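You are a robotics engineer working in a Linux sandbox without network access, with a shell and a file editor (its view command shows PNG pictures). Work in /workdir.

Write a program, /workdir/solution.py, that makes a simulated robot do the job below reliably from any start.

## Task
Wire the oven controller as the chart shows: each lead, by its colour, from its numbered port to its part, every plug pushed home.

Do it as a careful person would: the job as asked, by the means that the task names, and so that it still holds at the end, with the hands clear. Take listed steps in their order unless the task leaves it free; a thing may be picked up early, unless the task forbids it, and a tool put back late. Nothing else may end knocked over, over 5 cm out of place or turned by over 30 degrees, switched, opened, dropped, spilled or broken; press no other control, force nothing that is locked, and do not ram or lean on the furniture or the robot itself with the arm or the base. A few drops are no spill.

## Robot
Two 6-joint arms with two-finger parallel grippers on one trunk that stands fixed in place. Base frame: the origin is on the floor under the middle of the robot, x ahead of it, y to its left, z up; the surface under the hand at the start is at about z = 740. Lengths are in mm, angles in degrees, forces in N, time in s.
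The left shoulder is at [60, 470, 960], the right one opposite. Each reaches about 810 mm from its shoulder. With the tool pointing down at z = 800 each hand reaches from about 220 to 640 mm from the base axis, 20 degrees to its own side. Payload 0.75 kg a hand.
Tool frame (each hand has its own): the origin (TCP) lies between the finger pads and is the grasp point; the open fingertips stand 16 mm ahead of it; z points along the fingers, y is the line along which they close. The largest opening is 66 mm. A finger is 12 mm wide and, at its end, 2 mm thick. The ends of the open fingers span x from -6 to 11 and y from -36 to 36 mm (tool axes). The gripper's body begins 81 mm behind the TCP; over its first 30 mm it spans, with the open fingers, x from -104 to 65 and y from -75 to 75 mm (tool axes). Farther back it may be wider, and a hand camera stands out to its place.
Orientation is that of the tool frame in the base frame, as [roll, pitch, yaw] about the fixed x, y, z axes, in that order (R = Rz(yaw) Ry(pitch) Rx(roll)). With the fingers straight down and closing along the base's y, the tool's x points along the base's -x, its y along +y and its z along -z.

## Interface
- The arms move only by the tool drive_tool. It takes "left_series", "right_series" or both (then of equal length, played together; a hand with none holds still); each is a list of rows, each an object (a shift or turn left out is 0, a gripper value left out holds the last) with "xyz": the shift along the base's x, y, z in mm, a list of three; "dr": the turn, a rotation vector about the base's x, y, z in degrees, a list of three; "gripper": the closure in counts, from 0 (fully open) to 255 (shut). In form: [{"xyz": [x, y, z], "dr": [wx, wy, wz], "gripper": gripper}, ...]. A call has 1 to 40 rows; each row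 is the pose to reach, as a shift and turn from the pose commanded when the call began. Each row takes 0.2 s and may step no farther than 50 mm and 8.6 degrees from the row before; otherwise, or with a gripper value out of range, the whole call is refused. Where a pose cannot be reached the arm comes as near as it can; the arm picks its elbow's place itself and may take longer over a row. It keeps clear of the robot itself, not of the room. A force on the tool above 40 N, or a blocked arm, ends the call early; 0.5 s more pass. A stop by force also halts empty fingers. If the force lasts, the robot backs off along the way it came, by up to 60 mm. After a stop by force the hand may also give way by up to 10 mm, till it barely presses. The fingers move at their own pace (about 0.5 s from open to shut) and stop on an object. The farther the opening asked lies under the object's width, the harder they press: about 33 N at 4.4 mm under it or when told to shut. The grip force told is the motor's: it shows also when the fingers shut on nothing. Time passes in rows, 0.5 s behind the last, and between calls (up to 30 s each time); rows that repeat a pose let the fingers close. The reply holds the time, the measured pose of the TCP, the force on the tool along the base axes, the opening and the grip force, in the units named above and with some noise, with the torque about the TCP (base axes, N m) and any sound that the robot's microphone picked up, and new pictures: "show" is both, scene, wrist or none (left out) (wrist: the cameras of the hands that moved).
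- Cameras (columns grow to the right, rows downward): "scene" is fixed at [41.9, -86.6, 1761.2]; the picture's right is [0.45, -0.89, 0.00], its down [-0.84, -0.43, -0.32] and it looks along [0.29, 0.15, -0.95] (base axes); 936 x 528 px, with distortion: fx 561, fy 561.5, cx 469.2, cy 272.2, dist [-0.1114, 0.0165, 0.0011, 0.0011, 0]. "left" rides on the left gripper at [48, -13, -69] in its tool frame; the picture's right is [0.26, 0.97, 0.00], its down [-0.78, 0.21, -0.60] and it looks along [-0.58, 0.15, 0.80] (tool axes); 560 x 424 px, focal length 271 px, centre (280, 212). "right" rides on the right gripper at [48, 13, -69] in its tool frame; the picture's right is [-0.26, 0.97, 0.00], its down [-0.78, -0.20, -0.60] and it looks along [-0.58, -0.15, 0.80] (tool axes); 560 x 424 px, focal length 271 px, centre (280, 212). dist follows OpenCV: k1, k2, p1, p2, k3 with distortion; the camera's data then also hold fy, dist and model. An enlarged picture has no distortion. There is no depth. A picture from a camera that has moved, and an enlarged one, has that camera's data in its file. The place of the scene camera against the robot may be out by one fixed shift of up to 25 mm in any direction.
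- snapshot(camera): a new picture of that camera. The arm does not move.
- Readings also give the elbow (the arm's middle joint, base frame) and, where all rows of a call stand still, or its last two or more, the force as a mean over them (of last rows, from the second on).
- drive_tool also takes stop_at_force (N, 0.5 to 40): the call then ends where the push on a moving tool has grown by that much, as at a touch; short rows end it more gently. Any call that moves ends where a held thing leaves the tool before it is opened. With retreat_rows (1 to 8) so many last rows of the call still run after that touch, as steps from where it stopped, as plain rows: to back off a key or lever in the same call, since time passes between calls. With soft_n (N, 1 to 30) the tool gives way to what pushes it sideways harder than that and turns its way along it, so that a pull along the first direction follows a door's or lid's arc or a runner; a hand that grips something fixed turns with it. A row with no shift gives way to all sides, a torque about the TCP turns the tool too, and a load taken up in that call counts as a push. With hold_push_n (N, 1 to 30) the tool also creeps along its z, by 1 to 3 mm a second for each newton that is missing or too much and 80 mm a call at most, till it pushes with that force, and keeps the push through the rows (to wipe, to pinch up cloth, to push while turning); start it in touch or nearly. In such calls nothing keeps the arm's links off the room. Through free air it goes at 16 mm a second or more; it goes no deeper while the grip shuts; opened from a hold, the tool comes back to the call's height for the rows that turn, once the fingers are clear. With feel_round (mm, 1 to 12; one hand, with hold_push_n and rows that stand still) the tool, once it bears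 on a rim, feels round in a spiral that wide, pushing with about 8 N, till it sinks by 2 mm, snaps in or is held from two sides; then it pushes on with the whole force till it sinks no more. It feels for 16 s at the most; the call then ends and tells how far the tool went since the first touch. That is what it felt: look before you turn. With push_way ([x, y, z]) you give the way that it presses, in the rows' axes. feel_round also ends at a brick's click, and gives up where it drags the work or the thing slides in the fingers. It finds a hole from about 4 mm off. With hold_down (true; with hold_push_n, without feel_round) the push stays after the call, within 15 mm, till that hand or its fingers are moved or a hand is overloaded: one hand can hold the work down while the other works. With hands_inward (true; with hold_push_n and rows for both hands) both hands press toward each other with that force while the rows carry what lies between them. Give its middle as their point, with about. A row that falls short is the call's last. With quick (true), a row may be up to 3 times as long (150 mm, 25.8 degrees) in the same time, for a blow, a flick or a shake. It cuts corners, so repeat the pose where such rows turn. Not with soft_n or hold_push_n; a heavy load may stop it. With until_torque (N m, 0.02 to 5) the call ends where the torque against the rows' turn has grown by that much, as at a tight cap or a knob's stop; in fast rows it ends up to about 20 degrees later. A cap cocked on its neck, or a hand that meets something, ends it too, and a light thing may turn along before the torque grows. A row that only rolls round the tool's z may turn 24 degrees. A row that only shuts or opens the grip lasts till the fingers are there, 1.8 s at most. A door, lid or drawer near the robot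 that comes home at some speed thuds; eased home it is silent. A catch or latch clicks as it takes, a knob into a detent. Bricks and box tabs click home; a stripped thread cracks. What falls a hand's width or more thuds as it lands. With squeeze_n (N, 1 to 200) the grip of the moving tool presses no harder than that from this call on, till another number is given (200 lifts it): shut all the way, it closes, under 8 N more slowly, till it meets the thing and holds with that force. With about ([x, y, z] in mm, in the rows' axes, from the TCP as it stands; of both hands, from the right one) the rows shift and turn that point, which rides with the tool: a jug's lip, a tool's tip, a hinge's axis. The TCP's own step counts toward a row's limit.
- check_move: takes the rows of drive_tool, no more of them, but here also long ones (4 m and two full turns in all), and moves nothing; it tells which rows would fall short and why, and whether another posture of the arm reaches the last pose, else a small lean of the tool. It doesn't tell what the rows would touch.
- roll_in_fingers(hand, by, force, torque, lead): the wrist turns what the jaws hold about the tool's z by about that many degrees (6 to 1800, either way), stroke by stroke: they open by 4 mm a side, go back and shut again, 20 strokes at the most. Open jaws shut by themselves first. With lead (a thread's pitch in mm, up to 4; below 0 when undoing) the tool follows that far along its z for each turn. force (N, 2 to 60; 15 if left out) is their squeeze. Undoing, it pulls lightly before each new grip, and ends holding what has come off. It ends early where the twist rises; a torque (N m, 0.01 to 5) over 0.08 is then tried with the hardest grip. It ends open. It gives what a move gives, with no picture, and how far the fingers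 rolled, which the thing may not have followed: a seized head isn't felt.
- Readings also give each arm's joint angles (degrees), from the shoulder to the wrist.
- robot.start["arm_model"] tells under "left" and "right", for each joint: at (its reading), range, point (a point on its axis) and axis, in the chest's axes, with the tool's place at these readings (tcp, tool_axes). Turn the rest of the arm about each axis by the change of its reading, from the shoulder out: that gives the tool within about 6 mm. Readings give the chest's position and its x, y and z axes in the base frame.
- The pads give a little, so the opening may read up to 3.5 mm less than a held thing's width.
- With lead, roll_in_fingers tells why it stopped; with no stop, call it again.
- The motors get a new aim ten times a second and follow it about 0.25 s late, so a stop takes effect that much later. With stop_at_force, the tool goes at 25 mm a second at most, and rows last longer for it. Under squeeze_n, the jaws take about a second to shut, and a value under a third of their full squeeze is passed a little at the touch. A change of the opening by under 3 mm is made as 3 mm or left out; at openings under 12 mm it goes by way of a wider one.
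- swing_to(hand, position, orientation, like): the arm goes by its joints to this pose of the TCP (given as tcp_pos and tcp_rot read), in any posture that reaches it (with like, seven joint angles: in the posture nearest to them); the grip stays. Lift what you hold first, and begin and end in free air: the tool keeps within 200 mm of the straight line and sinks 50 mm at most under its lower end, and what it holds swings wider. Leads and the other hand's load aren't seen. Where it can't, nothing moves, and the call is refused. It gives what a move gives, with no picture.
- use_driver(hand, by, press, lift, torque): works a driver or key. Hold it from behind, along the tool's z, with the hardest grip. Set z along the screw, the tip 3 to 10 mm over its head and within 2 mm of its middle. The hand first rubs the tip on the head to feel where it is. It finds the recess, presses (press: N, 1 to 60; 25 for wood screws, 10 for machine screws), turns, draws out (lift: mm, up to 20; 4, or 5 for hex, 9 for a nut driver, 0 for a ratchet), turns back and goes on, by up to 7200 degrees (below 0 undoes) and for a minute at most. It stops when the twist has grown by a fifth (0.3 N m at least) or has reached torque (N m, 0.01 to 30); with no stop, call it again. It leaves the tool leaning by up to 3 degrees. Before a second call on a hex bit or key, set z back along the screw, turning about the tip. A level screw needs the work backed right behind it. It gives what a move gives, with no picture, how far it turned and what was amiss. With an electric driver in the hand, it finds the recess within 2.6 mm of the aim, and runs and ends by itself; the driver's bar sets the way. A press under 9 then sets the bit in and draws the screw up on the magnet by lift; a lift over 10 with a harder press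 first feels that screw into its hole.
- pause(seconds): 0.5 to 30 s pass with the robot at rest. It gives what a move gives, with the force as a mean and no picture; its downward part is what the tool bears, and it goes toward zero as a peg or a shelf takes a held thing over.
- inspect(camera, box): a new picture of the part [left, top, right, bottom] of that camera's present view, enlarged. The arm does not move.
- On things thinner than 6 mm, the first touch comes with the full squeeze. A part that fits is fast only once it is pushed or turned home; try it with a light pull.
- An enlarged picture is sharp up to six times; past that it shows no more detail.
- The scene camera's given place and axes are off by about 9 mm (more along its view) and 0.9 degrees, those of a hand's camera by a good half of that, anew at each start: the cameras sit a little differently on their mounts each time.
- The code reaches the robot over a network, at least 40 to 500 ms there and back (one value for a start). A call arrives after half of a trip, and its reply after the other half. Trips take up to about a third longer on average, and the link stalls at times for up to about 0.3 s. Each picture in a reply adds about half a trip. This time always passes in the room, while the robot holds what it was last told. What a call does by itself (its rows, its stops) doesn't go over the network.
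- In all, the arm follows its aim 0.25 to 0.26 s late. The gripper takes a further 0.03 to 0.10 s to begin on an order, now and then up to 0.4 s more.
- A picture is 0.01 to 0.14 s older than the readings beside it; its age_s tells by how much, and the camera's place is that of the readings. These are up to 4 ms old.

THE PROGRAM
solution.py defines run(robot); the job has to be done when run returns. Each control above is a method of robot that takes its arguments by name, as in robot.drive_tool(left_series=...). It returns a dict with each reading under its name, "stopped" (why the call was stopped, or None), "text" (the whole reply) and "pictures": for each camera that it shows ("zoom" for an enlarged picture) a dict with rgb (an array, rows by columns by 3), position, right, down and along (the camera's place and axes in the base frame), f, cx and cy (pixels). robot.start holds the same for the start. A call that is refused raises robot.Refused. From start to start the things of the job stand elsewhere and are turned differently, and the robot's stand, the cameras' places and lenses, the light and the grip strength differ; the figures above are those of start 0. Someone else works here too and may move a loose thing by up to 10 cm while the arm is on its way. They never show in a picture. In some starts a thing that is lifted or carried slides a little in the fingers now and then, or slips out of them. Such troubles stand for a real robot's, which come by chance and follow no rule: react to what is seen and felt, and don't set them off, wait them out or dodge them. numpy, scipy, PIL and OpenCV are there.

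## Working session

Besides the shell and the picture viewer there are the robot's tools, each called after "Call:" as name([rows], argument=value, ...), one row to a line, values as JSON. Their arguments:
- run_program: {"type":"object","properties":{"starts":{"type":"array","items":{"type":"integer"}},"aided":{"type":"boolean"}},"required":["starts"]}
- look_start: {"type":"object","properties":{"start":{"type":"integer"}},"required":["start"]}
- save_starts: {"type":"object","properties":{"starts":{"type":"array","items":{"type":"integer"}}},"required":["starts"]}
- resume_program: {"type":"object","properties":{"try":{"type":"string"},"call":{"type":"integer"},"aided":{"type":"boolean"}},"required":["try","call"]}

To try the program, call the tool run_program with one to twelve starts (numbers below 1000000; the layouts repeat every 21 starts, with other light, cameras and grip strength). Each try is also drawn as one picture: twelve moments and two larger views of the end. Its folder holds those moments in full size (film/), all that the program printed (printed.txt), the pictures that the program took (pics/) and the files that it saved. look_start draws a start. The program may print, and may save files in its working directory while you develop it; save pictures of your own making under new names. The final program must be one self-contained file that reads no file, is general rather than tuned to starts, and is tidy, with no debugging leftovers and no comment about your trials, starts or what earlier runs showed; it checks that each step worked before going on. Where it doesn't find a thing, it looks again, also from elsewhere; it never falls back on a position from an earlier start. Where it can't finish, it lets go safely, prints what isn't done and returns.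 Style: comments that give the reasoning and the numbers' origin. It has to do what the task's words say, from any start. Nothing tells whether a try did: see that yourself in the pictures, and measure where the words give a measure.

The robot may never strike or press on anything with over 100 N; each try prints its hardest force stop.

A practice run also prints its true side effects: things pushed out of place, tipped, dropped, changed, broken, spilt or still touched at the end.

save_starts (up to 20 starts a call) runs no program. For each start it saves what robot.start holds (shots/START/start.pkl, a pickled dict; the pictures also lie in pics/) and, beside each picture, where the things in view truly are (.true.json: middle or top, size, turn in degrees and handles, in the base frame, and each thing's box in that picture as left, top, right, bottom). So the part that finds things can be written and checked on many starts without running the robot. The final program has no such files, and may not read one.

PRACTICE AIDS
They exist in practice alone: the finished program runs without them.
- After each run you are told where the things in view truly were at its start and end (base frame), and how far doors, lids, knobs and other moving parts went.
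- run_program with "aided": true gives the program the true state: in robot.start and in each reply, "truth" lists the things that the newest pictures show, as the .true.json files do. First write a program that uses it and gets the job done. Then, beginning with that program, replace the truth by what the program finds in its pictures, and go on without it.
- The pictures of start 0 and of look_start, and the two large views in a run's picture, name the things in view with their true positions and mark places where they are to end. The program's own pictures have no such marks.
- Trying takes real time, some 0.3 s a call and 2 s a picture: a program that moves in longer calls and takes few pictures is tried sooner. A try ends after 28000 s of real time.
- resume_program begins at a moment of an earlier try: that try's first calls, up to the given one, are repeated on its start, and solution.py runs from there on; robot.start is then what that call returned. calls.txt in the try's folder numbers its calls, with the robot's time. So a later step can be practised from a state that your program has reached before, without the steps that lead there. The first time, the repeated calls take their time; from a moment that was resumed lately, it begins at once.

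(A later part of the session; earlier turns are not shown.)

```bash
cd /workdir && cat src/d_arms.py src/e_seeing.py src/debug.py
```

```text
# ---------------------------------------------------------------- the arms

TURNING = [0, 1, 3, 4, 5, 6]  # the third of the seven joint readings is fixed


class Kinematics:
    """The arm as robot.start describes it, in the base frame."""

    def __init__(self, model, chest):
        self.rest = np.array(model["at"])[TURNING]
        self.points = carry(chest, model["point"])[TURNING]
        self.axes = unit(np.array(model["axis"])[TURNING]) @ chest[:3, :3].T
        self.tool = chest @ frame(np.transpose(model["tool_axes"]), model["tcp"])
        self.shoulder = self.points[1]
        chain = [self.shoulder, self.points[2], self.points[4], self.tool[:3, 3]]
        self.upper, self.fore, self.hand = np.linalg.norm(np.diff(chain, axis=0), axis=1)

    def forward(self, joints):
        """The tool's pose, and its change for a degree of each joint."""
        T, axes, points = np.eye(4), [], []
        for axis, point, R in zip(self.axes, self.points, turn(self.axes * (joints - self.rest)[:, None])):
            axes.append(T[:3, :3] @ axis)
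            points.append(carry(T, point))
            link = pose(point - R @ point)
            link[:3, :3] = R
            T = T @ link
        T = T @ self.tool
        return T, np.vstack([np.transpose(axes), np.radians(np.cross(axes, T[:3, 3] - points)).T])

    def inverse(self, goal, joints):
        """The joint angles for goal, in the posture of the given ones."""
        for _ in range(40):
            T, slopes = self.forward(joints)
            step = np.linalg.solve(slopes.T @ slopes + 1e-3 * np.eye(6), slopes.T @ gap(goal, T))
            joints = joints + step / max(1, np.abs(step).max() / 15)
            if np.abs(step).max() < 1e-3:
                break
        return joints

    def strain(self, T):
        """For one pose or many: 0 where it is easy, about 1 near the limits,
        infinite past them. A stretched arm reads much friction as force, and a
        straight wrist has to spin for every small move."""
        closing, fingers = T[..., :3, 1], T[..., :3, 2]
        wrist = T[..., :3, 3] - self.hand * fingers - self.shoulder
        reach = np.linalg.norm(wrist, axis=-1)
        slack, out = self.upper + self.fore - reach, unit(wrist * [1, 1, 0])
        cosine = (reach ** 2 + self.fore ** 2 - self.upper ** 2) / (2 * reach * self.fore)
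        rise = (np.arcsin(wrist[..., 2] / reach) - np.arccos(np.clip(cosine, -1, 1)))[..., None]
        forearm, under = np.cos(rise) * out + np.sin(rise) * Z, np.sin(rise) * out - np.cos(rise) * Z
        bend = np.degrees(np.arccos(np.clip((forearm * fingers).sum(-1), -1, 1)))
        # The hand must not lean past the forearm, nor roll by over 162 of its 175 degrees.
        roll = (unit(np.cross(forearm, fingers)) * closing).sum(-1)
        wound = ((under * fingers).sum(-1) < -0.03) | (roll < np.cos(np.radians(162)))
        # Low down, the robot keeps the hand's body off its own stand (limits from check_move).
        stand = np.where(T[..., 2, 3] < 850, T[..., 0, 3] - 85 * fingers[..., 0] - 245, np.inf)
        strain = sum((np.maximum(0, easy - margin) / scale) ** 2
                     for margin, easy, scale in ((slack, 110, 75), (bend, 24, 12), (stand, 18, 14)))
        return np.where((slack < 22) | (reach < 170) | (bend < 14) | (stand < 3) | wound, np.inf, strain)


class Calibration:
    """A Kalman filter for where the board stands and what the joints' readings
    are off by. Each arm has six steady offsets, and six small ones that hold only
    near the posture of its last picture (sag and play)."""

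    STEADY = np.array([1.5, 1.5, 1.5, 3.0, 3.0, 3.0])  # degrees; the hand is off by 2 to 6
    LOCAL = np.array([0.10, 0.15, 0.25, 0.25, 0.2, 0.25])  # scatter left by steady offsets

    def __init__(self, place, heading):
        self.state = np.r_[heading, place, np.zeros(24)]
        # The scene camera places the board to about 25 mm; the table's height is given.
        spread = np.r_[2.0, 25, 25, 3, self.STEADY, self.LOCAL, self.STEADY, self.LOCAL]
        self.covariance = np.diag(spread ** 2)
        self.posture = {}

    @staticmethod
    def slots(side):
        first = 4 if side == "left" else 16
        return slice(first, first + 6), slice(first + 6, first + 12)

    def board(self):
        return pose(self.state[1:4], self.state[0])

    def memory(self, side, joints):
        return np.exp(-np.linalg.norm(joints - self.posture.get(side, joints)) / 50)

    def offsets(self, side, joints):
        steady, local = self.slots(side)
        return self.state[steady] + self.memory(side, joints) * self.state[local]

    def predict(self, arm):
        """The camera's pose on the board, its slopes to the state, and its covariance."""
        steady, local = self.slots(arm.side)
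        kept = max(self.memory(arm.side, arm.joints) - 0.01, 0)
        self.posture[arm.side] = arm.joints
        self.state[local] *= kept
        self.covariance[local] *= kept
        self.covariance[:, local] *= kept
        self.covariance[local, local] += np.diag((1 - kept ** 2) * self.LOCAL ** 2)
        camera = arm.camera()
        slopes = np.zeros((6, len(self.state)))
        for k in [*range(4), *range(steady.start, steady.stop)]:
            self.state[k] += 0.01
            slopes[:, k] = gap(arm.camera(), camera) / 0.01
            self.state[k] -= 0.01
        slopes[:, local] = slopes[:, steady]
        return camera, slopes, slopes @ self.covariance @ slopes.T + 1e-4 * np.eye(6)

    def update(self, slopes, prior, fit):
        gain = self.covariance @ slopes.T @ np.linalg.inv(prior)
        self.state += gain @ fit.x
        self.covariance -= gain @ (prior - fit.covariance) @ gain.T


class Play:
    """How far each joint trails its command. Friction holds a joint until the
    command is half a band ahead of the band's middle, which gravity shifts. Both
    are learnt from every free move, by a Kalman filter for each joint."""

    HALF = np.array([0.17, 1.2, 0.45, 0.17, 0.19, 0.2])  # degrees, from moves to and fro
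    SAG = np.array([0, 0.31, 0, 0, 0, 0])  # the shoulder's, in degrees for each mm that a degree lifts the elbow
    SCATTER = np.array([0.10, 0.13, 0.15, 0.3, 0.2, 0.35])  # what this model leaves unexplained

    def __init__(self):
        self.state = np.c_[np.zeros(6), self.HALF]
        self.covariance = np.array([np.diag([1.0, 0.2 * half]) ** 2 for half in self.HALF])

    @staticmethod
    def ways(step):
        """Each joint's direction; one that is as good as there rests inside its band."""
        return np.clip(step / 0.06, -1, 1)

    def sag(self, slopes):
        return self.SAG * (slopes[5, 1] - slopes[5, 2])

    def lead(self, ways, slopes):
        return self.sag(slopes) + self.state[:, 0] + ways * self.state[:, 1]

    def doubt(self):
        self.covariance[:, 0, 0] += 0.5 ** 2

    def learn(self, ways, lags, travel):
        self.covariance[:, 0, 0] += 0.04 ** 2 + (0.015 * travel) ** 2
        self.covariance[:, 1, 1] += (0.002 * travel * self.HALF) ** 2
        for j in np.flatnonzero(np.abs(ways) > 0.5):
            slopes = np.array([1, ways[j]])
            spread = self.covariance[j] @ slopes
            gain = spread / (slopes @ spread + self.SCATTER[j] ** 2)
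            bound = 3 * np.sqrt(slopes @ spread + self.SCATTER[j] ** 2)  # more is a tug, not friction
            self.state[j] += gain * np.clip(lags[j] - slopes @ self.state[j], -bound, bound)
            self.covariance[j] -= np.outer(gain, spread)


# ---------------------------------------------------------------- finding things


def board_score(view, camera):
    """A score for many changes of the camera's pose: how well the board's colours then fit."""
    points, expected = board_patches(camera[:3, 3])
    tones = view.tones()

    def score(changes):
        uv = view.pixels_for(camera, changes, points)
        return (view.shows(uv) * (likeness(sample(tones, uv), expected) - 0.4)).sum(1)
    return score


def find_board(view, seed):
    """The board's place and heading in the base frame, roughly, from the scene camera.
    The search spreads over what the arms can reach of a table at z = 740."""
    guess = pose((520, 0, 740))
    camera = inv(guess) @ view.told
    score = board_score(view, camera)

    def fitness(places):
        rotvec = np.outer(-places[:, 2], Z)
        eyes = np.einsum("nij,nj->ni", turn(rotvec), camera[:3, 3] - places * [1, 1, 0])
        return score(np.c_[rotvec, eyes - camera[:3, 3]]) - places[:, 2] ** 2

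    best, _ = search(fitness, np.array([70, 130, 3.0]), [(1, 4000), (0.3, 1000), (0.1, 500), (0.03, 300)], seed)
    return guess[:3, 3] + best * [1, 1, 0], best[2]


def read_chart(view, camera):
    """{colour: (port, part)} from a picture of the chart, or None if it does not read clearly."""
    def pixels(places, points):
        cards = np.array([pose((170 + x, 20 + y, z), heading, -CARD_LEAN) for x, y, z, heading in places])
        return np.clip(view.pixels(camera, np.einsum("nij,pj->npi", cards[:, :3, :3], points) + cards[:, None, :3, 3]), -9, 9999)

    # The weakest of red, green and blue tells any ink, yellow too, from paper.
    weakest = np.log(cv2.GaussianBlur(view.rgb, (0, 0), 1).min(2) + 12)
    ink = np.float32(np.clip(3 * (np.percentile(weakest, 95) - weakest) - 0.7, 0, 1))
    paper = np.vstack([on_card(range(-50, 121, 20), np.r_[ROW_Z - 20, 262]), on_card((-202, 202), range(70, 300, 20)),
                       on_card(range(-180, 181, 20), (297,))])
    inked = np.vstack([on_card(ICON_YS + FRAME_YS, np.r_[ROW_Z - 6, ROW_Z + 6]), on_card((DIGIT_Y,), ROW_Z)])

    def contrast(places):
        return sample(ink, pixels(places, inked)).mean(1) - sample(ink, pixels(places, paper)).mean(1)

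    place, score = search(contrast, np.array([40, 70, 5, 9.0]), [(1, 10000), (0.3, 2000), (0.1, 1000), (0.03, 400)])

    def tone_at(ys, zs):
        uv = pixels([place], on_card(ys, zs))[0]
        return np.median(tone(sample(view.rgb, uv)[view.shows(uv)]), axis=0) if view.shows(uv).sum() >= 4 else np.zeros(3)

    # Against the paper, a frame is as dark as its box would be against grey 170.
    frames = {part: tone(BOXES[part][5]) - tone([170] * 3) for part in PARTS}
    hues, chart = {**HUES, "white": (0, 0)}, {}
    for row, z in enumerate(ROW_Z):
        white = tone_at(range(-20, 81, 20), (z + 20,))
        lead, rim = (tone_at(ys, (z - 5, z, z + 5)) - white for ys in (ICON_YS, FRAME_YS))
        colour = min(hues, key=lambda name: np.linalg.norm(lead[1:] - hues[name]))
        chart[colour] = f"port {row + 1}", min(frames, key=lambda name: np.linalg.norm(rim - frames[name]))
        log('row', lead, rim, chart[colour], np.linalg.norm(lead[1:] - hues[colour]), np.linalg.norm(rim - frames[chart[colour][1]]))
    log('chart', place, score)
    every_socket_once = sorted(sum(chart.values(), ())) == sorted(SOCKETS)
    return chart if every_socket_once and score > 0.55 else None


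def find_mount(view, nominal, opening):
    """Where a hand camera really sits, from the fingers' edges; None if they do not show well."""
    model = finger_outline(opening)
    brightness = np.log(view.rgb.mean(2) + 20)

    def contrast(shifts):
        outside, inside = (sample(brightness, view.pixels_for(nominal, np.c_[0 * shifts, shifts], points))
                           for points in (model[0] + model[2], model[0] - model[2]))
        return np.clip(outside - inside, -0.5, 0.5).sum(1)

    spread = np.array([0.3, 0.3, 0.3, 4.5, 4.5, 4.5])  # a good half of the scene camera's error
    shift, _ = search(contrast, spread[3:], [(1, 2500), (0.35, 800), (0.12, 400)])
    fit = Fit([view], lambda eye: model, lambda x: nudge(nominal, x), np.diag(spread ** 2),
              (4, 3, 2, 2), np.r_[0, 0, 0, shift])
    log('mount', fit.x, fit.found, fit.share)
    return nudge(nominal, fit.x) if fit.share > 0.7 else None


def fit_plug(view, camera, colour, guess, spread, reaches):
    """A plug's pose near guess and its Fit. spread is for x, y, z, heading and pitch."""
    def place(x):
        return guess @ pose(x[:3], x[3], x[4])
    fit = Fit([view], lambda eye: plug_outline(eye, colour), lambda x: inv(place(x)) @ camera,
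              np.diag(np.square(spread)), reaches)
    return place(fit.x), fit


def find_barrel(view, camera, colour, guess, spread, shows, least_share):
    """The pose of a plug that is held in line, by the pads or by a socket, or None.
    spread tells how far it may have slid, sunk and pitched from guess, shows(points)
    what is not hidden."""
    def outline(eye, plug):
        model = plug_outline(eye, colour)
        return model[:, shows(carry(plug, model[0]))]

    local, spread = inv(guess) @ camera, np.array(spread, float)
    points, _, outward, steps = outline(local[:3, 3], guess)
    if len(points) < 22:
        return None
    pixel = np.linalg.norm(local[:3, 3]) / view.f  # mm
    soft = cv2.GaussianBlur(view.rgb, (0, 0), max(0.22 / pixel, 0.6))

    def contrast(slips):
        rotvec = np.outer(slips[:, 2], Y)
        eyes = np.einsum("nij,nj->ni", turn(rotvec), local[:3, 3] - slips[:, [0, 0, 1]] * [1, 0, 1])
        changes = np.c_[rotvec, eyes - local[:3, 3]]
        outside, inside = (sample(soft, view.pixels_for(local, changes, points + way * outward))
                           for way in (0.5, -0.5))
        rise = np.where(steps.any(1), ((outside - inside) * steps).sum(2), np.linalg.norm(outside - inside, axis=2))
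        return np.tanh(rise / 20).sum(1) - 0.3 * ((slips / spread) ** 2).sum(1)

    (x, z, pitch), _ = search(contrast, spread, [(1, 3000), (0.25, 800), (0.08, 400)])
    rough = guess @ pose((x, 0, z), pitch=pitch)

    def place(x):
        return rough @ pose(x[:3], x[3], x[4])
    fit = Fit([view], lambda eye: outline(eye, rough), lambda x: inv(place(x)) @ camera,
              np.diag(np.square([1.5, 0.5, spread[1] / 2, 0.8, spread[2] / 2])),
              np.array([2.5, 1.5, 1, 0.8]) * max(view.f / 271, 2))
    log('barrel', colour, np.array([x, z, pitch]), fit.x, fit.found, fit.share)
    return place(fit.x) if fit.found >= 22 and fit.share > least_share else None


Plug = namedtuple("Plug", "colour pose")


class TopView:
    """The table in front of the board as if seen from straight above, a pixel to
    the mm, at the height of a lying plug's axis. Rows run along x, columns along y."""

    CORNER, SHAPE = np.array([-330.0, -680.0]), (330, 1290)
    GRID = np.dstack([*(np.indices(SHAPE) + CORNER[:, None, None]), np.full(SHAPE, BARREL_RADIUS)])

    def __init__(self, view, camera):
        self.view, self.camera = view, camera
        uv = np.clip(view.pixels(camera, self.GRID), -9, 9999)
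        sight = self.GRID - camera[:3, 3]
        # Beyond 1.6 mm a pixel, or seen flatter than 30 degrees, a barrel is too vague.
        self.seen = view.shows(uv) & (np.linalg.norm(sight, axis=2) < min(1.6 * view.f, 2 * camera[2, 3]))
        tones = sample(view.tones(), uv) * self.seen[..., None]
        filled = np.where(self.seen, tones[..., 0], np.median(tones[..., 0][self.seen]) if self.seen.any() else 0)
        surround = cv2.medianBlur(np.uint8(np.clip(filled * 80 + 160, 0, 255)), 61) / 80 - 2
        self.colours = {c: shares * self.seen for c, shares in colour_maps(tones, surround).items()}
        self.dark = np.float32(np.clip(2.5 * (surround - filled) - 0.5, 0, 1))

    @classmethod
    def at(cls, image, places, points):
        """A map's values at points (x, y) of a thing, for each of its places (x, y, heading)."""
        points, places = np.asarray(points, float), np.atleast_2d(places)
        turned = np.exp(1j * np.radians(places[:, 2:])) * (points[:, 0] + 1j * points[:, 1])
        rows, columns = places[:, :1] + turned.real, places[:, 1:2] + turned.imag
        return sample(image, np.stack([columns - cls.CORNER[1], rows - cls.CORNER[0]], -1))

    def shows(self, plug):
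        corners = [(x, y) for x in (SLEEVE_END, 22) for y in (-BARREL_RADIUS, BARREL_RADIUS)]
        return self.at(np.float32(self.seen), flat(plug), corners).min() > 0.5

    def behind(self, colour, points, plug):
        """How much of this colour, the plug's own barrel apart, shows in the line of
        sight through points at any height; NaN where unseen."""
        eye = self.camera[:3, 3]
        landing = eye + (points - eye) * (eye[2] - BARREL_RADIUS) / (eye[2] - points[..., 2:])
        uv = np.clip(landing[..., 1::-1] - self.CORNER[::-1], -9, 9999)
        inside = ((uv > 0) & (uv < self.SHAPE[::-1])).all(-1) & (sample(np.float32(self.seen), uv) > 0.99)
        own = (colour == plug.colour) & (np.abs(carry(inv(plug.pose), landing)) < (21, 12, 9)).all(-1)
        return np.where(inside, sample(self.colours[colour], uv) * ~own, np.nan)

    def plug_score(self, colour, places):
        """Colour on the barrel, none beside it or on the pin, a dark sleeve, then the cord."""
        def mean(image, xs, ys):
            return self.at(image, places, [(x, y) for x in xs for y in ys]).mean(1)
        shares = self.colours[colour]
        return (mean(shares, (-11, -6, 0, 6, 11), (-4.5, 0, 4.5)) - mean(shares, (-10, 0, 10), (-11, 11))
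                - 0.5 * mean(shares, (20, 24, 28), (-3, 3)) + 0.2 * mean(shares, (-29, -32), (-1, 1))
                + 0.5 * mean(self.dark * (1 - shares), (-22, -20, -18), (-1, 1)))

    def plugs(self):
        """The plugs that lie in view, the clearest first."""
        found = []
        for colour, shares in self.colours.items():
            # A barrel fills a square of 9 mm, a cord of 4 mm does not.
            solid = np.uint8(cv2.blur(shares, (9, 9)) > 0.7)
            count, _, sizes, middles = cv2.connectedComponentsWithStats(solid)
            for k in sorted(range(1, count), key=lambda k: -sizes[k, cv2.CC_STAT_AREA])[:6]:
                start = np.r_[middles[k, ::-1] + self.CORNER, 0]
                best, score = search(lambda x: self.plug_score(colour, start + x), np.array([5, 5, 120.0]),
                                     [(1, 1500), (0.15, 300), (0.04, 150)])
                x, y, heading = start + best
                guess = pose((x, y, BARREL_RADIUS), heading)
                if score < 0.9 or not self.shows(guess) or any(apart(guess, other.pose) < 12 for _, other in found):
                    continue
                plug, fit = fit_plug(self.view, self.camera, colour, guess, (2, 2, 0.7, 6, 2), (4, 3, 2, 2))
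                log('  blob', colour, np.array([x, y, wrapped(heading)]), score, fit.x, fit.found, fit.share)
                # What seems to lie partly inside the board is plugged in, or is a piece of the board.
                inside = carry(plug, [PIN_TIP * X, (SLEEVE_END - 15) * X])[:, 0].max() > 6
                if fit.found >= 35 and fit.share > 0.5 and not inside:
                    found.append((score + fit.share, Plug(colour, lying(plug))))
        return [plug for _, plug in sorted(found, key=lambda pair: -pair[0])]


class Cords:
    """The cords round a lying plug. A cord is where every view shows its
    colour in the line of sight, which finds hanging ones as well as lying ones."""

    GRID = np.stack(np.meshgrid(np.arange(-24, 47, 2), np.arange(-20, 21, 2), np.arange(-4, 39, 3),
                                indexing="ij"), -1)

    def __init__(self, plug, tops):
        points = carry(plug.pose, self.GRID)
        agreed = [np.fmin.reduce([top.behind(colour, points, plug) for top in tops]) for colour in COLOURS]
        agreed = np.nan_to_num(agreed)
        filled = agreed.max(0)
        self.foreign = np.delete(agreed, COLOURS.index(plug.colour), 0).max((0, 3))
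        self.x, self.y = self.GRID[..., 0, 0], self.GRID[..., 0, 1]
        self.any_height = filled.max(2)
        self.low = (filled * (self.GRID[..., 2] < 11)).max(2)  # on the table or on the barrel

    def near(self):
        """Whether another lead's cord comes where the fingers or the pin could catch it."""
        return (self.foreign[(np.abs(self.y) <= 14) & (self.x > -14)] > 0.5).sum() >= 4

    def way_in(self, random):
        """Where along the barrel, and how far aside, the shut fingertips come down
        clear of cords. A little behind the middle leaves room to slide under the push."""
        def cost(along, aside):
            lengthwise = np.exp(-((self.x - along) / 8) ** 4)
            tips, swept = lengthwise * np.exp(-((self.y - aside) / 5) ** 2), lengthwise * (np.abs(self.y) < 15)
            return (np.average(self.any_height, weights=tips) + 2 * np.average(self.low, weights=swept)
                    + ((along + 2) / 30) ** 2 + (aside / 40) ** 2 + 0.01 * random.random())
        return min(((along, aside) for along in range(-8, 5, 2) for aside in range(-8, 9, 2)), key=lambda at: cost(*at))
import pickle, time, os
np.set_printoptions(suppress=True, precision=2, linewidth=250)
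LOGFILE = ['log.txt']
NOW = dict(call=0, t=0.0, truth=None)
def log(*a):
    a = [round(float(x), 2) if isinstance(x, (float, np.floating)) else x for x in a]
    if LOGFILE[0]:
        with open(LOGFILE[0], 'a') as f: print(f"[{NOW['call']} {NOW['t']:.0f}s]", *a, file=f)
    else: print(*a)
def dump(name, thing):
    if LOGFILE[0] == 'log.txt':
        with open(name, 'ab') as f: pickle.dump(thing, f)
def record(arm, view, picture):
    view.number = NOW['call']
    dump('views.pkl', dict(n=view.number, side=arm.side, mount=arm.mount, opening=arm.opening, tool=arm.tool(), board=arm.calibration.board(), joints=arm.joints))
    log('picture', arm.side, round(view.f))
def packed(reply, fn):
    out = dict(reply)
    out['pictures'] = {k: dict(p, rgb=fn(p['rgb'])) for k, p in (reply.get('pictures') or {}).items()}
    return out
def read_tape(name):
    out = []
    with open(name, 'rb') as f:
        while True:
            try: out.append(pickle.load(f))
            except EOFError: return out
class TapeEnd(BaseException): pass
class Tape:
    """Records the robot's replies; with a tape, plays its first calls back before going live."""
    def __init__(self, robot, tape=None, upto=None):
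        self.robot, self.played = robot, read_tape(tape)[:None if upto is None else upto + 1] if tape else []
        self.Refused = robot.Refused if robot else RuntimeError
        NOW['call'] = -1
        self.start = self.call('start', {})
    def call(self, name, kw):
        NOW['call'] += 1
        if NOW['call'] < len(self.played):
            was, _, reply = self.played[NOW['call']]
            if was != name: raise TapeEnd(f'call {NOW["call"]}: {name} but tape has {was}')
            reply = packed(reply, lambda b: cv2.imdecode(b, 1))
        elif self.robot is None: raise TapeEnd('end')
        else: reply = self.robot.start if name == 'start' else getattr(self.robot, name)(**kw)
        dump('tape.pkl', (name, kw, packed(reply, lambda a: cv2.imencode('.png', a)[1])))
        NOW['t'] = reply.get('time_s', NOW['t']); NOW['truth'] = reply.get('truth') or NOW['truth']
        return reply
    def __getattr__(self, name):
        return lambda **kw: self.call(name, kw)
```

```bash
cd /workdir && cat src/f_hand.py src/g_plan.py
```

```text
class Trouble(Exception):
    """A step has not worked out; the plan is made anew from what is then seen."""


class HeldBack(Trouble):
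    """A hand has not got where it was sent: something is in its way, or a cord is caught."""


class Arm:
    """One arm with its hand and camera. Poses are in the board's frame and true,
    that is, with the calibration's offsets taken in."""

    STIFFNESS = np.array([2.7, 4.0, 6.0, 1.1, 1.8, 1.3])  # N m a degree: the readings' torque over the joints' lag
    TRAVEL_Z = 120.0  # here the rail and the housing pass over the tallest knob

    def __init__(self, robot, side):
        self.robot, self.side, self.calibration = robot, side, None
        chest = frame(np.transpose(robot.start["chest axes"]), robot.start["chest position"])
        self.kinematics = Kinematics(robot.start["arm_model"][side], chest)
        self.play = Play()
        self.read(robot.start)
        self.aim = self.resting_aim()  # the pose last commanded, from which the rows count
        self.nominal = self.mount = inv(self.told) @ View(robot.start["pictures"][side]).told

    def read(self, reply):
        axes = Rotation.from_euler("xyz", reply[self.side + "_tcp_rot"], degrees=True).as_matrix()
        self.told = frame(axes, reply[self.side + "_tcp_pos"])
        self.joints = self.kinematics.inverse(self.told, np.array(reply[self.side + "_joint angles"])[TURNING])
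        self.opening = reply[self.side + "_opening"]
        self.force = np.array(reply[self.side + "_contact_force"])

    def resting_aim(self):
        """The command that holds a hand at rest here, with each joint in the middle of its play."""
        slopes = self.kinematics.forward(self.joints)[1]
        return self.kinematics.forward(self.joints + self.play.lead(0, slopes))[0]

    def tool(self):
        true = self.joints + self.calibration.offsets(self.side, self.joints)
        return inv(self.calibration.board()) @ self.kinematics.forward(true)[0]

    def camera(self):
        return self.tool() @ self.mount

    def joints_for(self, goal, near):
        true = self.kinematics.inverse(self.calibration.board() @ goal, near)
        return true - self.calibration.offsets(self.side, near)

    def strain(self, goal):
        return self.kinematics.strain(self.calibration.board() @ goal)

    def ways(self, start, end):
        """The way each joint turns from one pose to the other."""
        joints = self.joints_for(start, self.joints)
        return Play.ways(self.joints_for(end, joints) - joints)

    def reading(self, start, end, push):
        """The force that the motors will tell on this way: the push and their own friction."""
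        slopes = self.kinematics.forward(self.joints_for(start, self.joints))[1]
        levers = np.vstack([slopes[:3], np.degrees(slopes[3:]) / 1000])
        friction = np.linalg.solve(levers.T, self.ways(start, end) * Play.HALF * self.STIFFNESS)
        return np.linalg.norm(friction[3:] + push * X)

    def holds(self):
        """The pads give, so a barrel of 14 mm reads as about 12.5."""
        return 10.5 < self.opening < 14

    def picture(self):
        picture = self.robot.snapshot(camera=self.side)["pictures"][self.side]
        view = View(picture)
        mask_fingers(view, self.mount, self.opening)
        record(self, view, picture)
        return view

    def enlarged(self, box):
        picture = self.robot.inspect(camera=self.side, box=[int(side) for side in box])["pictures"]["zoom"]
        record(self, View(picture), picture)
        return View(picture)

    def find_held(self, colour, expected):
        """The held plug's pose in the tool's frame, from an enlarged picture of the fingertips."""
        held = find_barrel(self.enlarged((180, 100, 392, 260)), self.mount, colour, expected, (4, 2.5, 8),
                           lambda points: clear_of_fingers(points, self.mount[:3, 3], self.opening), 0.42)
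        if held is None:
            raise Trouble(f"the {colour} plug does not sit well in the fingers")
        return held

    def locate(self, view, wired):
        """Improves the calibration with what the picture shows of the board."""
        camera, slopes, prior = self.calibration.predict(self)
        start, reaches = None, (5, 3, 2, 2)
        if np.sqrt(np.trace(prior[:3, :3])) > 1.0:  # degrees; too vague to go for the nearest edges
            root, score = np.linalg.cholesky(prior), board_score(view, camera)
            best, _ = search(lambda z: score(z @ root.T) - 0.5 * (z ** 2).sum(1), np.ones(6),
                             [(1, 2000), (0.4, 800), (0.2, 400), (0.1, 300), (0.05, 300)])
            start, reaches = root @ best, (8, 6, 4, 3, 2, 2)
        empty = [name for name in SOCKETS if name not in wired]
        fit = Fit([view], lambda eye: board_outline(eye, empty), lambda x: nudge(camera, x), prior, reaches, start)
        good = fit.found >= 20 and fit.share > 0.5 if start is None else fit.found >= 100 and fit.share > 0.7
        log('locate', self.side, fit.x, fit.found, fit.share, good)
        if good:
            self.calibration.update(slopes, prior, fit)
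        return good

    def send(self, aims, opening=None):
        """Drives through commanded poses. Gives the reply; its "stopped" tells of an early end."""
        steps = []
        for before, aim in zip([self.aim] + aims, aims):
            change = gap(aim, before)
            count = int(max(np.linalg.norm(change[3:]) / 48, np.linalg.norm(change[:3]) / 8.3)) + 1
            steps += [nudge(before, change * k / count) for k in range(1, count + 1)]
        grip = {} if opening is None else {"gripper": int(round(255 * (1 - opening / WIDEST)))}
        for first in range(0, len(steps), 40):
            changes = [gap(step, self.aim) for step in steps[first:first + 40]]
            rows = [{"xyz": change[3:].tolist(), "dr": change[:3].tolist(), **grip} for change in changes]
            reply = self.robot.drive_tool(**{self.side + "_series": rows})
            self.read(reply)
            self.aim = nudge(self.aim, changes[-1])
            log('send', self.side, len(rows), self.tool()[:3, 3], 'q', self.joints.round(), 'lag', self.kinematics.inverse(self.aim, self.joints) - self.joints, 'F', self.force, self.opening, reply['stopped'] or '', *[l for l in reply['text'].split('\n') if 'heard' in l])
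            if reply["stopped"] or "out of reach" in reply["text"] or apart(self.aim, self.told) > 70:
                self.aim = self.resting_aim()  # the robot has given up the pose that was asked
                self.play.doubt()
                break
        return reply

    def go(self, *goals, pace=35.0, ways=None, push=None, opening=None, within=25.0):
        """Straight lines through the goals, pace mm a row, each joint commanded
        ahead by its play in the way it turns (or in the given ways). With push, a
        force along x in N, the hand is in touch with something: each joint then also gets
        the command that its share of that load bends out of it, so the hand stays in line."""
        here, joints, aims = self.tool(), self.joints, []
        first = joints
        for goal in goals:
            change = gap(goal, here)
            count = int(max(np.linalg.norm(change[3:]) / pace, np.linalg.norm(change[:3]) / 6)) + 1
            for k in range(1, count + 1):
                before, joints = joints, self.joints_for(nudge(here, change * k / count), joints)
                turning = Play.ways((joints - before) * count) if ways is None else ways
                slopes = self.kinematics.forward(joints)[1]
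                lead = self.play.lead(turning, slopes)
                if push is not None:
                    lead += np.degrees(slopes[3:].T) / 1000 @ self.calibration.board()[:3, 0] * push / self.STIFFNESS
                aims.append(self.kinematics.forward(joints + lead)[0])
            here = goal
        reply = self.send(aims + aims[-1:], opening)
        log('   miss', gap(self.tool(), here))
        if push is None:
            held_back = apart(here, self.tool()) > within
            if held_back:
                self.play.doubt()  # it may be the play that is wrong, and not the hand that is caught
            if apart(self.aim, aims[-1]) < 0.01:
                moved = (self.joints - first) * turning > 0.03
                lags = self.kinematics.inverse(self.aim, self.joints) - self.joints - self.play.sag(slopes)
                self.play.learn(turning if ways is None else turning * moved, lags, np.linalg.norm(joints - first))
            if held_back or reply["stopped"]:
                raise HeldBack(f"the {self.side} hand was held back")
        return reply

    def creep(self, *goals):
        """A call for each 20 mm, so that a cord drawing taut is felt before it is tugged."""
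        for goal in goals:
            start = self.tool()
            change = gap(goal, start)
            count = int(np.linalg.norm(change[3:]) / 20) + 1
            for k in range(1, count + 1):
                self.go(nudge(start, change * k / count), within=10)

    def facing(self, place):
        """The level way from the shoulder to place, and its heading."""
        way = unit((place - carry(inv(self.calibration.board()), self.kinematics.shoulder)) * [1, 1, 0])
        return way, np.degrees(np.arctan2(way[1], way[0]))

    def travel(self, goal, opening=None, wary=False):
        """Up, across and down to goal. A long turn goes by way of facing outward,
        as the other way round would wind the wrist up."""
        start, end = (shifted(T, max(self.TRAVEL_Z - T[2, 3], 0) * Z) for T in (self.tool(), goal))
        first, last = (wrapped(heading_of(T @ FINGERS_DOWN) - self.facing(T[:3, 3])[1]) for T in (start, end))
        between = spaced([*start[:3, 3], first], [*end[:3, 3], last], int(abs(last - first) / 100))
        way = [start, *(hand_pose(place, self.facing(place)[1] + turned) for *place, turned in between), end]
        way = [T for T in way if min(np.abs(gap(T, other)).max() for other in (self.tool(), goal)) > 10]
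        if wary:
            self.creep(*way, goal)
        else:
            self.go(*way, goal, pace=45, opening=opening)

    def outlook(self, place, height):
        """A pose from which place shows in the half of the picture that the fingers
        leave free: between straight under the camera and 35 degrees ahead."""
        way, heading = self.facing(place)
        poses = []
        for back, lean in ((0.2, 0), (0.4, 0), (0.6, 8), (0.8, 15), (1.1, 25)):
            x, y, _ = place - back * height * way
            poses.append(hand_pose((min(x, -45), y, height), heading, lean))
        return poses[np.argmin(self.strain(np.array(poses)) + 0.3 * np.arange(len(poses)))]

    def open_to(self, opening):
        self.send([self.aim], opening)


# ---------------------------------------------------------------- planning

OPEN_TO_PICK, OPEN_TO_LET_GO = 28.0, 22.0  # mm; 7 and 4 mm of air beside the barrel


class Table:
    """What the hand cameras last saw lying in front of the board."""

    def __init__(self):
        self.plugs = []  # the newest first
        self.last_y = {}  # colour: where to begin looking for a plug that has gone missing
        self.colours = {colour: np.zeros(TopView.SHAPE, np.float32) for colour in COLOURS}
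        self.fresh = {colour: np.zeros(TopView.SHAPE, np.float32) for colour in COLOURS}  # seen since that lead moved

    def note(self, top):
        found = top.plugs()

        def gone(old):
            return (any(new.colour == old.colour and apart(old.pose, new.pose) < 15 for new in found)
                    or top.shows(old.pose) and top.plug_score(old.colour, flat(old.pose))[0] < 0.6)
        for old in filter(gone, self.plugs):
            self.forget(old)
        self.plugs = found + self.plugs
        for colour, shares in top.colours.items():
            self.colours[colour][top.seen] = shares[top.seen]
            self.fresh[colour][top.seen] = 1

    def stir(self, colour):
        """This lead is being moved, so where its cord was tells nothing any more."""
        self.colours[colour][:] = self.fresh[colour][:] = 0

    def known(self, colour, spot):
        """Whether this spot has been seen since any of the other leads moved."""
        corners = list(product((-15, 15), repeat=2))
        return all(TopView.at(seen, flat(spot), corners).min() > 0.5
                   for other, seen in self.fresh.items() if other != colour)

    def forget(self, plug):
        self.plugs = [other for other in self.plugs if other is not plug]
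        self.last_y[plug.colour] = plug.pose[1, 3]

    def beside(self, plug, place):
        """How far to either side of place, which is on this plug, the axis of another one passes."""
        axis = spaced(SLEEVE_END * X, PIN_TIP * X, 12)
        points = [point for other in self.plugs if other is not plug for point in carry(inv(place) @ other.pose, axis)]
        return min((abs(y) for x, y, _ in points if abs(x) < 10), default=np.inf)

    def clutter(self, colour, places, xs, ys):
        """The part of this patch of a plug's frame that other leads cover, for each place."""
        others = np.max([shares for other, shares in self.colours.items() if other != colour], axis=0)
        return TopView.at(others, places, [(x, y) for x in xs for y in ys]).mean(1)


def threat(places, socket, other):
    """0 to 1 for plugs lying at these places: how much the cord from socket to other
    is in the way. It runs like a Bezier arch, 130 mm deep over a span of 320 and 165
    over 225, and hangs in the air for the first 100 mm, where it would come between the fingers."""
    t, span = np.linspace(-0.05, 0.5, 12), SOCKETS[other] - SOCKETS[socket]
    x = SLEEVE_END - BARREL_HALF - 4 * (250 - 0.38 * abs(span)) * t * (1 - t)
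    y = SOCKETS[socket] + span * t * t * (3 - 2 * t)
    away = np.hypot(places[..., :1] - x, places[..., 1:2] - y) / (18 + 20 * t)
    return (np.interp(t, (0.2, 0.35), (1, 0.5)) * np.exp(-0.5 * away ** 2)).max(-1)


Move = namedtuple("Move", "cost plug arm grip socket spot")  # to the socket, or else to the spot
Bay = namedtuple("Bay", "side edge")  # the table from side * y = edge outward; side 1 is the left


class End:
    """The places where one end of a lead can be, the present one first: what it costs to
    put it there and to take it from there in each way, and to leave it there for good."""

    def __init__(self, places, putting, taking, leaving, seated):
        self.places, self.leaving, self.seated = np.array(places), np.array(leaving), np.array(seated)
        self.putting, self.taking = np.float32(putting), np.float32(taking)


class Planner:
    """Chooses the next move. Neither arm reaches far past the middle and a cord is short, so
    a lead walks to its sockets plug by plug, and changes hands on the table. Costs are in
    units of strain."""

    # The hand's lean, and its heading against the plug's. Leaning lifts the hand's body over the boxes.
    GRIPS = [(lean, 0) for lean in (0, 8, 15, 20, 25, 30)] + [(0, 180), (15, 180)]
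    LAY_ROLLS = (0, -10, 10, -20, 20)
    MOVE = 2.5  # the cost of any move
    # The table reaches 290 mm in front of the board, and from y = -670 to 600. Spots keep
    # 55 mm from its edges, and so far from the face that the hand clears the boxes.
    XS, YS = range(-232, -111, 20), range(-612, 541, 24)

    def __init__(self, arms, table, chart, wired):
        self.table, self.chart, self.wired = table, chart, wired
        self.failures = Counter()  # for each lead, arm and grip
        self.used = []  # the colour and the spot of each plug that was laid down
        self.spots = np.array([pose((x, y, BARREL_RADIUS), heading)
                               for x, y, heading in product(self.XS, self.YS, (0, -25, 25, -55, 55))])
        self.ways = [(arm, grip) for arm in arms for grip in self.GRIPS]
        self.laying = np.array([self.lay_costs(arm, self.spots, self.hold(grip)).min(0) for arm, grip in self.ways])
        self.picking = {side: self.pick_costs(side) for side in (-1, 1)}

    # ------------------------------------------------------------ what the arms can do

    @staticmethod
    def hold(grip, along=-2.0):
        return grip_on_plug(grip[0], along, grip[1])

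    def lay_costs(self, arm, spots, hold):
        """For each roll about the plug's axis, which lets an arm reach farther sideways."""
        return np.array([arm.strain(spots @ pose(roll=roll) @ hold) + (roll / 28) ** 2 for roll in self.LAY_ROLLS])

    def pick_costs(self, side):
        """For each way and spot. The cord is stiff enough to swing a plug that is
        let go by up to 60 degrees, towards pointing away from its partner."""
        costs = np.array([[arm.strain(self.spots @ pose(heading=side * swing) @ self.hold(grip))
                           for arm, grip in self.ways] for swing in (5, 30, 55)])
        return np.minimum(costs, costs.min(0) + 2 * self.MOVE).mean(0)

    def room(self, tool, opening):
        """A cost for the hand coming within 10 mm of the board or its plugs."""
        free = clearance(tool, hand_points(opening), self.wired)
        return np.inf if free < 2 else (max(0, 10 - free) / 6) ** 2

    def lift(self, arm, plug, hold):
        """The cost of picking up with this hold on the plug, and the best roll. A roll
        takes the wrist off straight, but one fingertip then slides on the table."""
        options = [(np.inf, 0)]
        for roll in (0, -12, 12):
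            tool = plug @ pose(roll=roll) @ hold
            cost = arm.strain(np.array([tool, shifted(tool, 45 * Z)])).max() + (roll / 12) ** 2
            if cost < min(options)[0]:
                options.append((cost + self.room(tool, OPEN_TO_PICK), roll))
        return min(options)

    def entry(self, arm, socket, hold):
        """The cost of plugging in with this hold on the plug, and the best roll."""
        options = [(np.inf, 0)]
        for roll in range(-35, 36, 7):
            before, home = (in_line(socket, depth, roll) @ hold for depth in (-25, HOME))
            cost = 1.3 * (arm.strain(np.array([before, home])).max() + (roll / 28) ** 2)
            if cost < min(options)[0]:
                options.append((cost + self.room(home, OPEN_TO_LET_GO), roll))
        return min(options)

    # ------------------------------------------------------------ which lead is next

    def free_sockets(self, colour):
        return sorted((socket for socket in self.chart[colour] if socket not in self.wired), key=SOCKETS.get)

    def loose(self, colour):
        """The lead's loose plugs as far as they are known, from right to left like its free sockets."""
        newest = [plug for plug in self.table.plugs if plug.colour == colour][:len(self.free_sockets(colour))]
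        return sorted(newest, key=lambda plug: plug.pose[1, 3])

    def all_found(self, colour):
        return len(self.loose(colour)) == len(self.free_sockets(colour))

    def staging(self, order):
        """A loose plug that gets under a wired cord links with it when it is lifted. So each
        lead has to wait clear of the stretch of table that those before it will use.
        Gives the effort for this order, and a bay for each lead that has to make way."""
        ys = {colour: np.array([plug.pose[1, 3] for plug in self.loose(colour)]) for colour in order}
        effort, bays, edges = 0, {}, {1: -np.inf, -1: -np.inf}
        for rank, colour in enumerate(order):
            effort += 10 * rank * (len(ys[colour]) == 1)  # what is begun is finished first
            side = 1 if ys[colour].mean() > ys[order[0]].mean() else -1
            out = np.sort(side * ys[colour])
            effort += 10 * sum(side * ys[earlier].mean() > out.mean() for earlier in order[:rank])  # nor does any pass another
            if out[0] < edges[side] - 20:  # plugs do not stay quite where they are laid
                bays[colour] = Bay(side, edges[side])
                parked = np.maximum(out, edges[side] + 52 * np.arange(len(out)))
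                effort += np.sum((parked > out + 20) + (parked - out) / 200)
                effort += max(0, parked[-1] - max(side * y for y in self.YS)) / 20
                edges[side] = parked[-1] + 52
            for side in edges:
                edges[side] = max(edges[side], *side * ys[colour], *(side * SOCKETS[name] + 50 for name in self.chart[colour]))
        return effort, bays

    def next_lead(self, colours):
        """Of these, the lead to move next, and its bay if it only makes way. The outermost goes first."""
        order = min(permutations(colours), key=lambda order: self.staging(order)[0])
        bays = self.staging(order)[1]
        log('order', order, bays)
        return bays.popitem() if bays else (order[0], None)

    # ------------------------------------------------------------ the moves of one lead

    def untidiness(self, colour):
        """For each spot: cords under the plug or the fingers, other plugs near, a cord left askew or hanging
        off the table. A spot that this lead has used before gets dearer, so that no plan goes round in circles."""
        places = flat(self.spots)
        cost = 8 * self.table.clutter(colour, places, np.arange(-24, 44, 4), np.arange(-12, 13, 4))
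        cost += 8 * self.table.clutter(colour, places, np.arange(-12, 13, 3), np.arange(-21, 22, 3))
        for sockets in self.chart.values():
            if all(socket in self.wired for socket in sockets):
                cost += 3 * np.maximum(*(threat(places, *ends) for ends in permutations(sockets)))
        along = np.array([[x, 0, 0, 1] for x in (-40, -10, 15, 40)], float).T
        for other in self.table.plugs:
            offsets = (self.spots @ along)[..., None] - (other.pose @ along)[:, None]
            cost += (np.maximum(0, 45 - np.linalg.norm(offsets, axis=1).min((1, 2))) / 10) ** 2
        for lead, spot in self.used:
            cost += (lead == colour) * np.exp(-((places - flat(spot))[:, :2] ** 2).sum(1) / 30 ** 2)
        return cost + (places[:, 2] / 60) ** 2 + (np.maximum(0, -195 - places[:, 0]) / 50) ** 2

    def end(self, colour, socket, side, untidy, bay):
        """The End of a lead that belongs in this socket."""
        never = np.full(len(self.ways), np.inf)
        if socket in self.wired:
            return End([in_line(socket)], np.c_[never], np.c_[never], [0], [True])
        plug = self.loose(colour)[self.free_sockets(colour).index(socket)].pose
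        goal = [SOCKETS[name] for name in self.chart[colour]] if bay is None else bay.side * (bay.edge + np.r_[0, 60])
        (_, y, heading), ys = flat(self.spots).T, [plug[1, 3], *goal]
        keep = ((min(ys) - 70 < y) & (y < max(ys) + 70) & (side * heading > -40)
                & (untidy + self.laying.min(0) < 8))
        places = np.array([plug, in_line(socket), *self.spots[keep]])
        lifting = [self.lift(arm, plug, self.hold(grip))[0] + self.failures[colour, arm.side, grip]
                   for arm, grip in self.ways]
        # A lean of 25 degrees clears the boxes best and still lets the camera see the socket.
        entering = [np.inf if grip[1] or bay else self.entry(arm, socket, self.hold(grip))[0] + ((grip[0] - 25) / 20) ** 2
                    for arm, grip in self.ways]
        seated = np.arange(len(places)) == 1
        leaving = np.where(seated, 0, np.inf)
        if bay:  # at its edge, and so far forward that the cord stays on the table
            x, y, _ = flat(places).T
            past = bay.side * y - bay.edge
            leaving = np.maximum(past / 100, -past / 2) + np.maximum(0, max(self.XS) - x) / 50
        return End(places, self.MOVE + np.c_[never, entering, (self.laying + untidy)[:, keep]],
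                   np.c_[lifting, never, self.picking[side][:, keep]], leaving, seated)

    @staticmethod
    def cord_costs(mover, partner, side, sockets):
        """For mover arriving at each place while partner is at each of its own. The cord is 420 mm
        long and needs some of that for its bends: past 340 it drags a loose partner along, or tugs
        at a seated one. Swapping the ends over would twist a loop into it, so mover keeps to its side."""
        tails = [(end.places @ np.r_[SLEEVE_END, 0, 0, 1])[:, :2] for end in (mover, partner)]
        offset = tails[0][:, None] - tails[1]
        length = np.linalg.norm(offset, axis=2)
        tug = np.where(length > 345, np.inf, (np.maximum(0, length - 300) / 45) ** 2)
        cost = np.where(partner.seated, tug, np.maximum(0, length - 340) / 30)
        cost += np.clip((45 - side * offset[..., 1]) / 15, 0, 3.5) ** 2
        cost[mover.seated] += 3 * threat(flat(partner.places), *sockets)
        cost[:, partner.seated] += 3 * threat(flat(mover.places), *sockets[::-1])[:, None]
        cost[np.ix_(mover.seated, partner.seated)] = 0
        return np.float32(cost)

    def next_move(self, colour, bay=None):
        """The first move of the lead's cheapest way into its sockets, or into the bay. It is
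        found backward from the goal, over all pairs of places of the two ends."""
        sockets, untidy = sorted(self.chart[colour], key=SOCKETS.get), self.untidiness(colour)
        right, left = (self.end(colour, socket, side, untidy, bay) for socket, side in zip(sockets, (-1, 1)))
        to_go = np.float32(right.leaving[:, None] + left.leaving)
        ends = [(right, sockets[0], to_go, self.cord_costs(right, left, -1, sockets)),
                (left, sockets[1], to_go.T, self.cord_costs(left, right, 1, sockets[::-1]))]
        for end, _, rest, cord in ends * 5:
            arriving = rest + cord
            for putting, taking in zip(end.putting, end.taking):
                np.minimum(rest, taking[:, None] + (putting[:, None] + arriving).min(0), out=rest)
        moves = []
        for plug, (end, socket, rest, cord) in zip(self.loose(colour), (e for e in ends if e[1] not in self.wired)):
            costs = end.taking[:, :1] + end.putting + (rest + cord)[:, 0]
            way, place = np.unravel_index(costs.argmin(), costs.shape)
            goal = (socket, None) if end.seated[place] else (None, end.places[place])
            moves.append(Move(costs.min(), plug, *self.ways[way], *goal))
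        move = min(moves, key=lambda move: move.cost)
        if not np.isfinite(move.cost):
            raise Trouble(f"neither hand can get at the {colour} plugs")
        return move

    def refuge(self, move):
        """A clear spot near where this move's plug lay."""
        away = np.linalg.norm((self.spots - move.plug.pose)[:, :3, 3], axis=1)
        laying = self.laying[self.ways.index((move.arm, move.grip))]
        return self.spots[np.argmin(laying + self.untidiness(move.plug.colour) + away / 25)]
```

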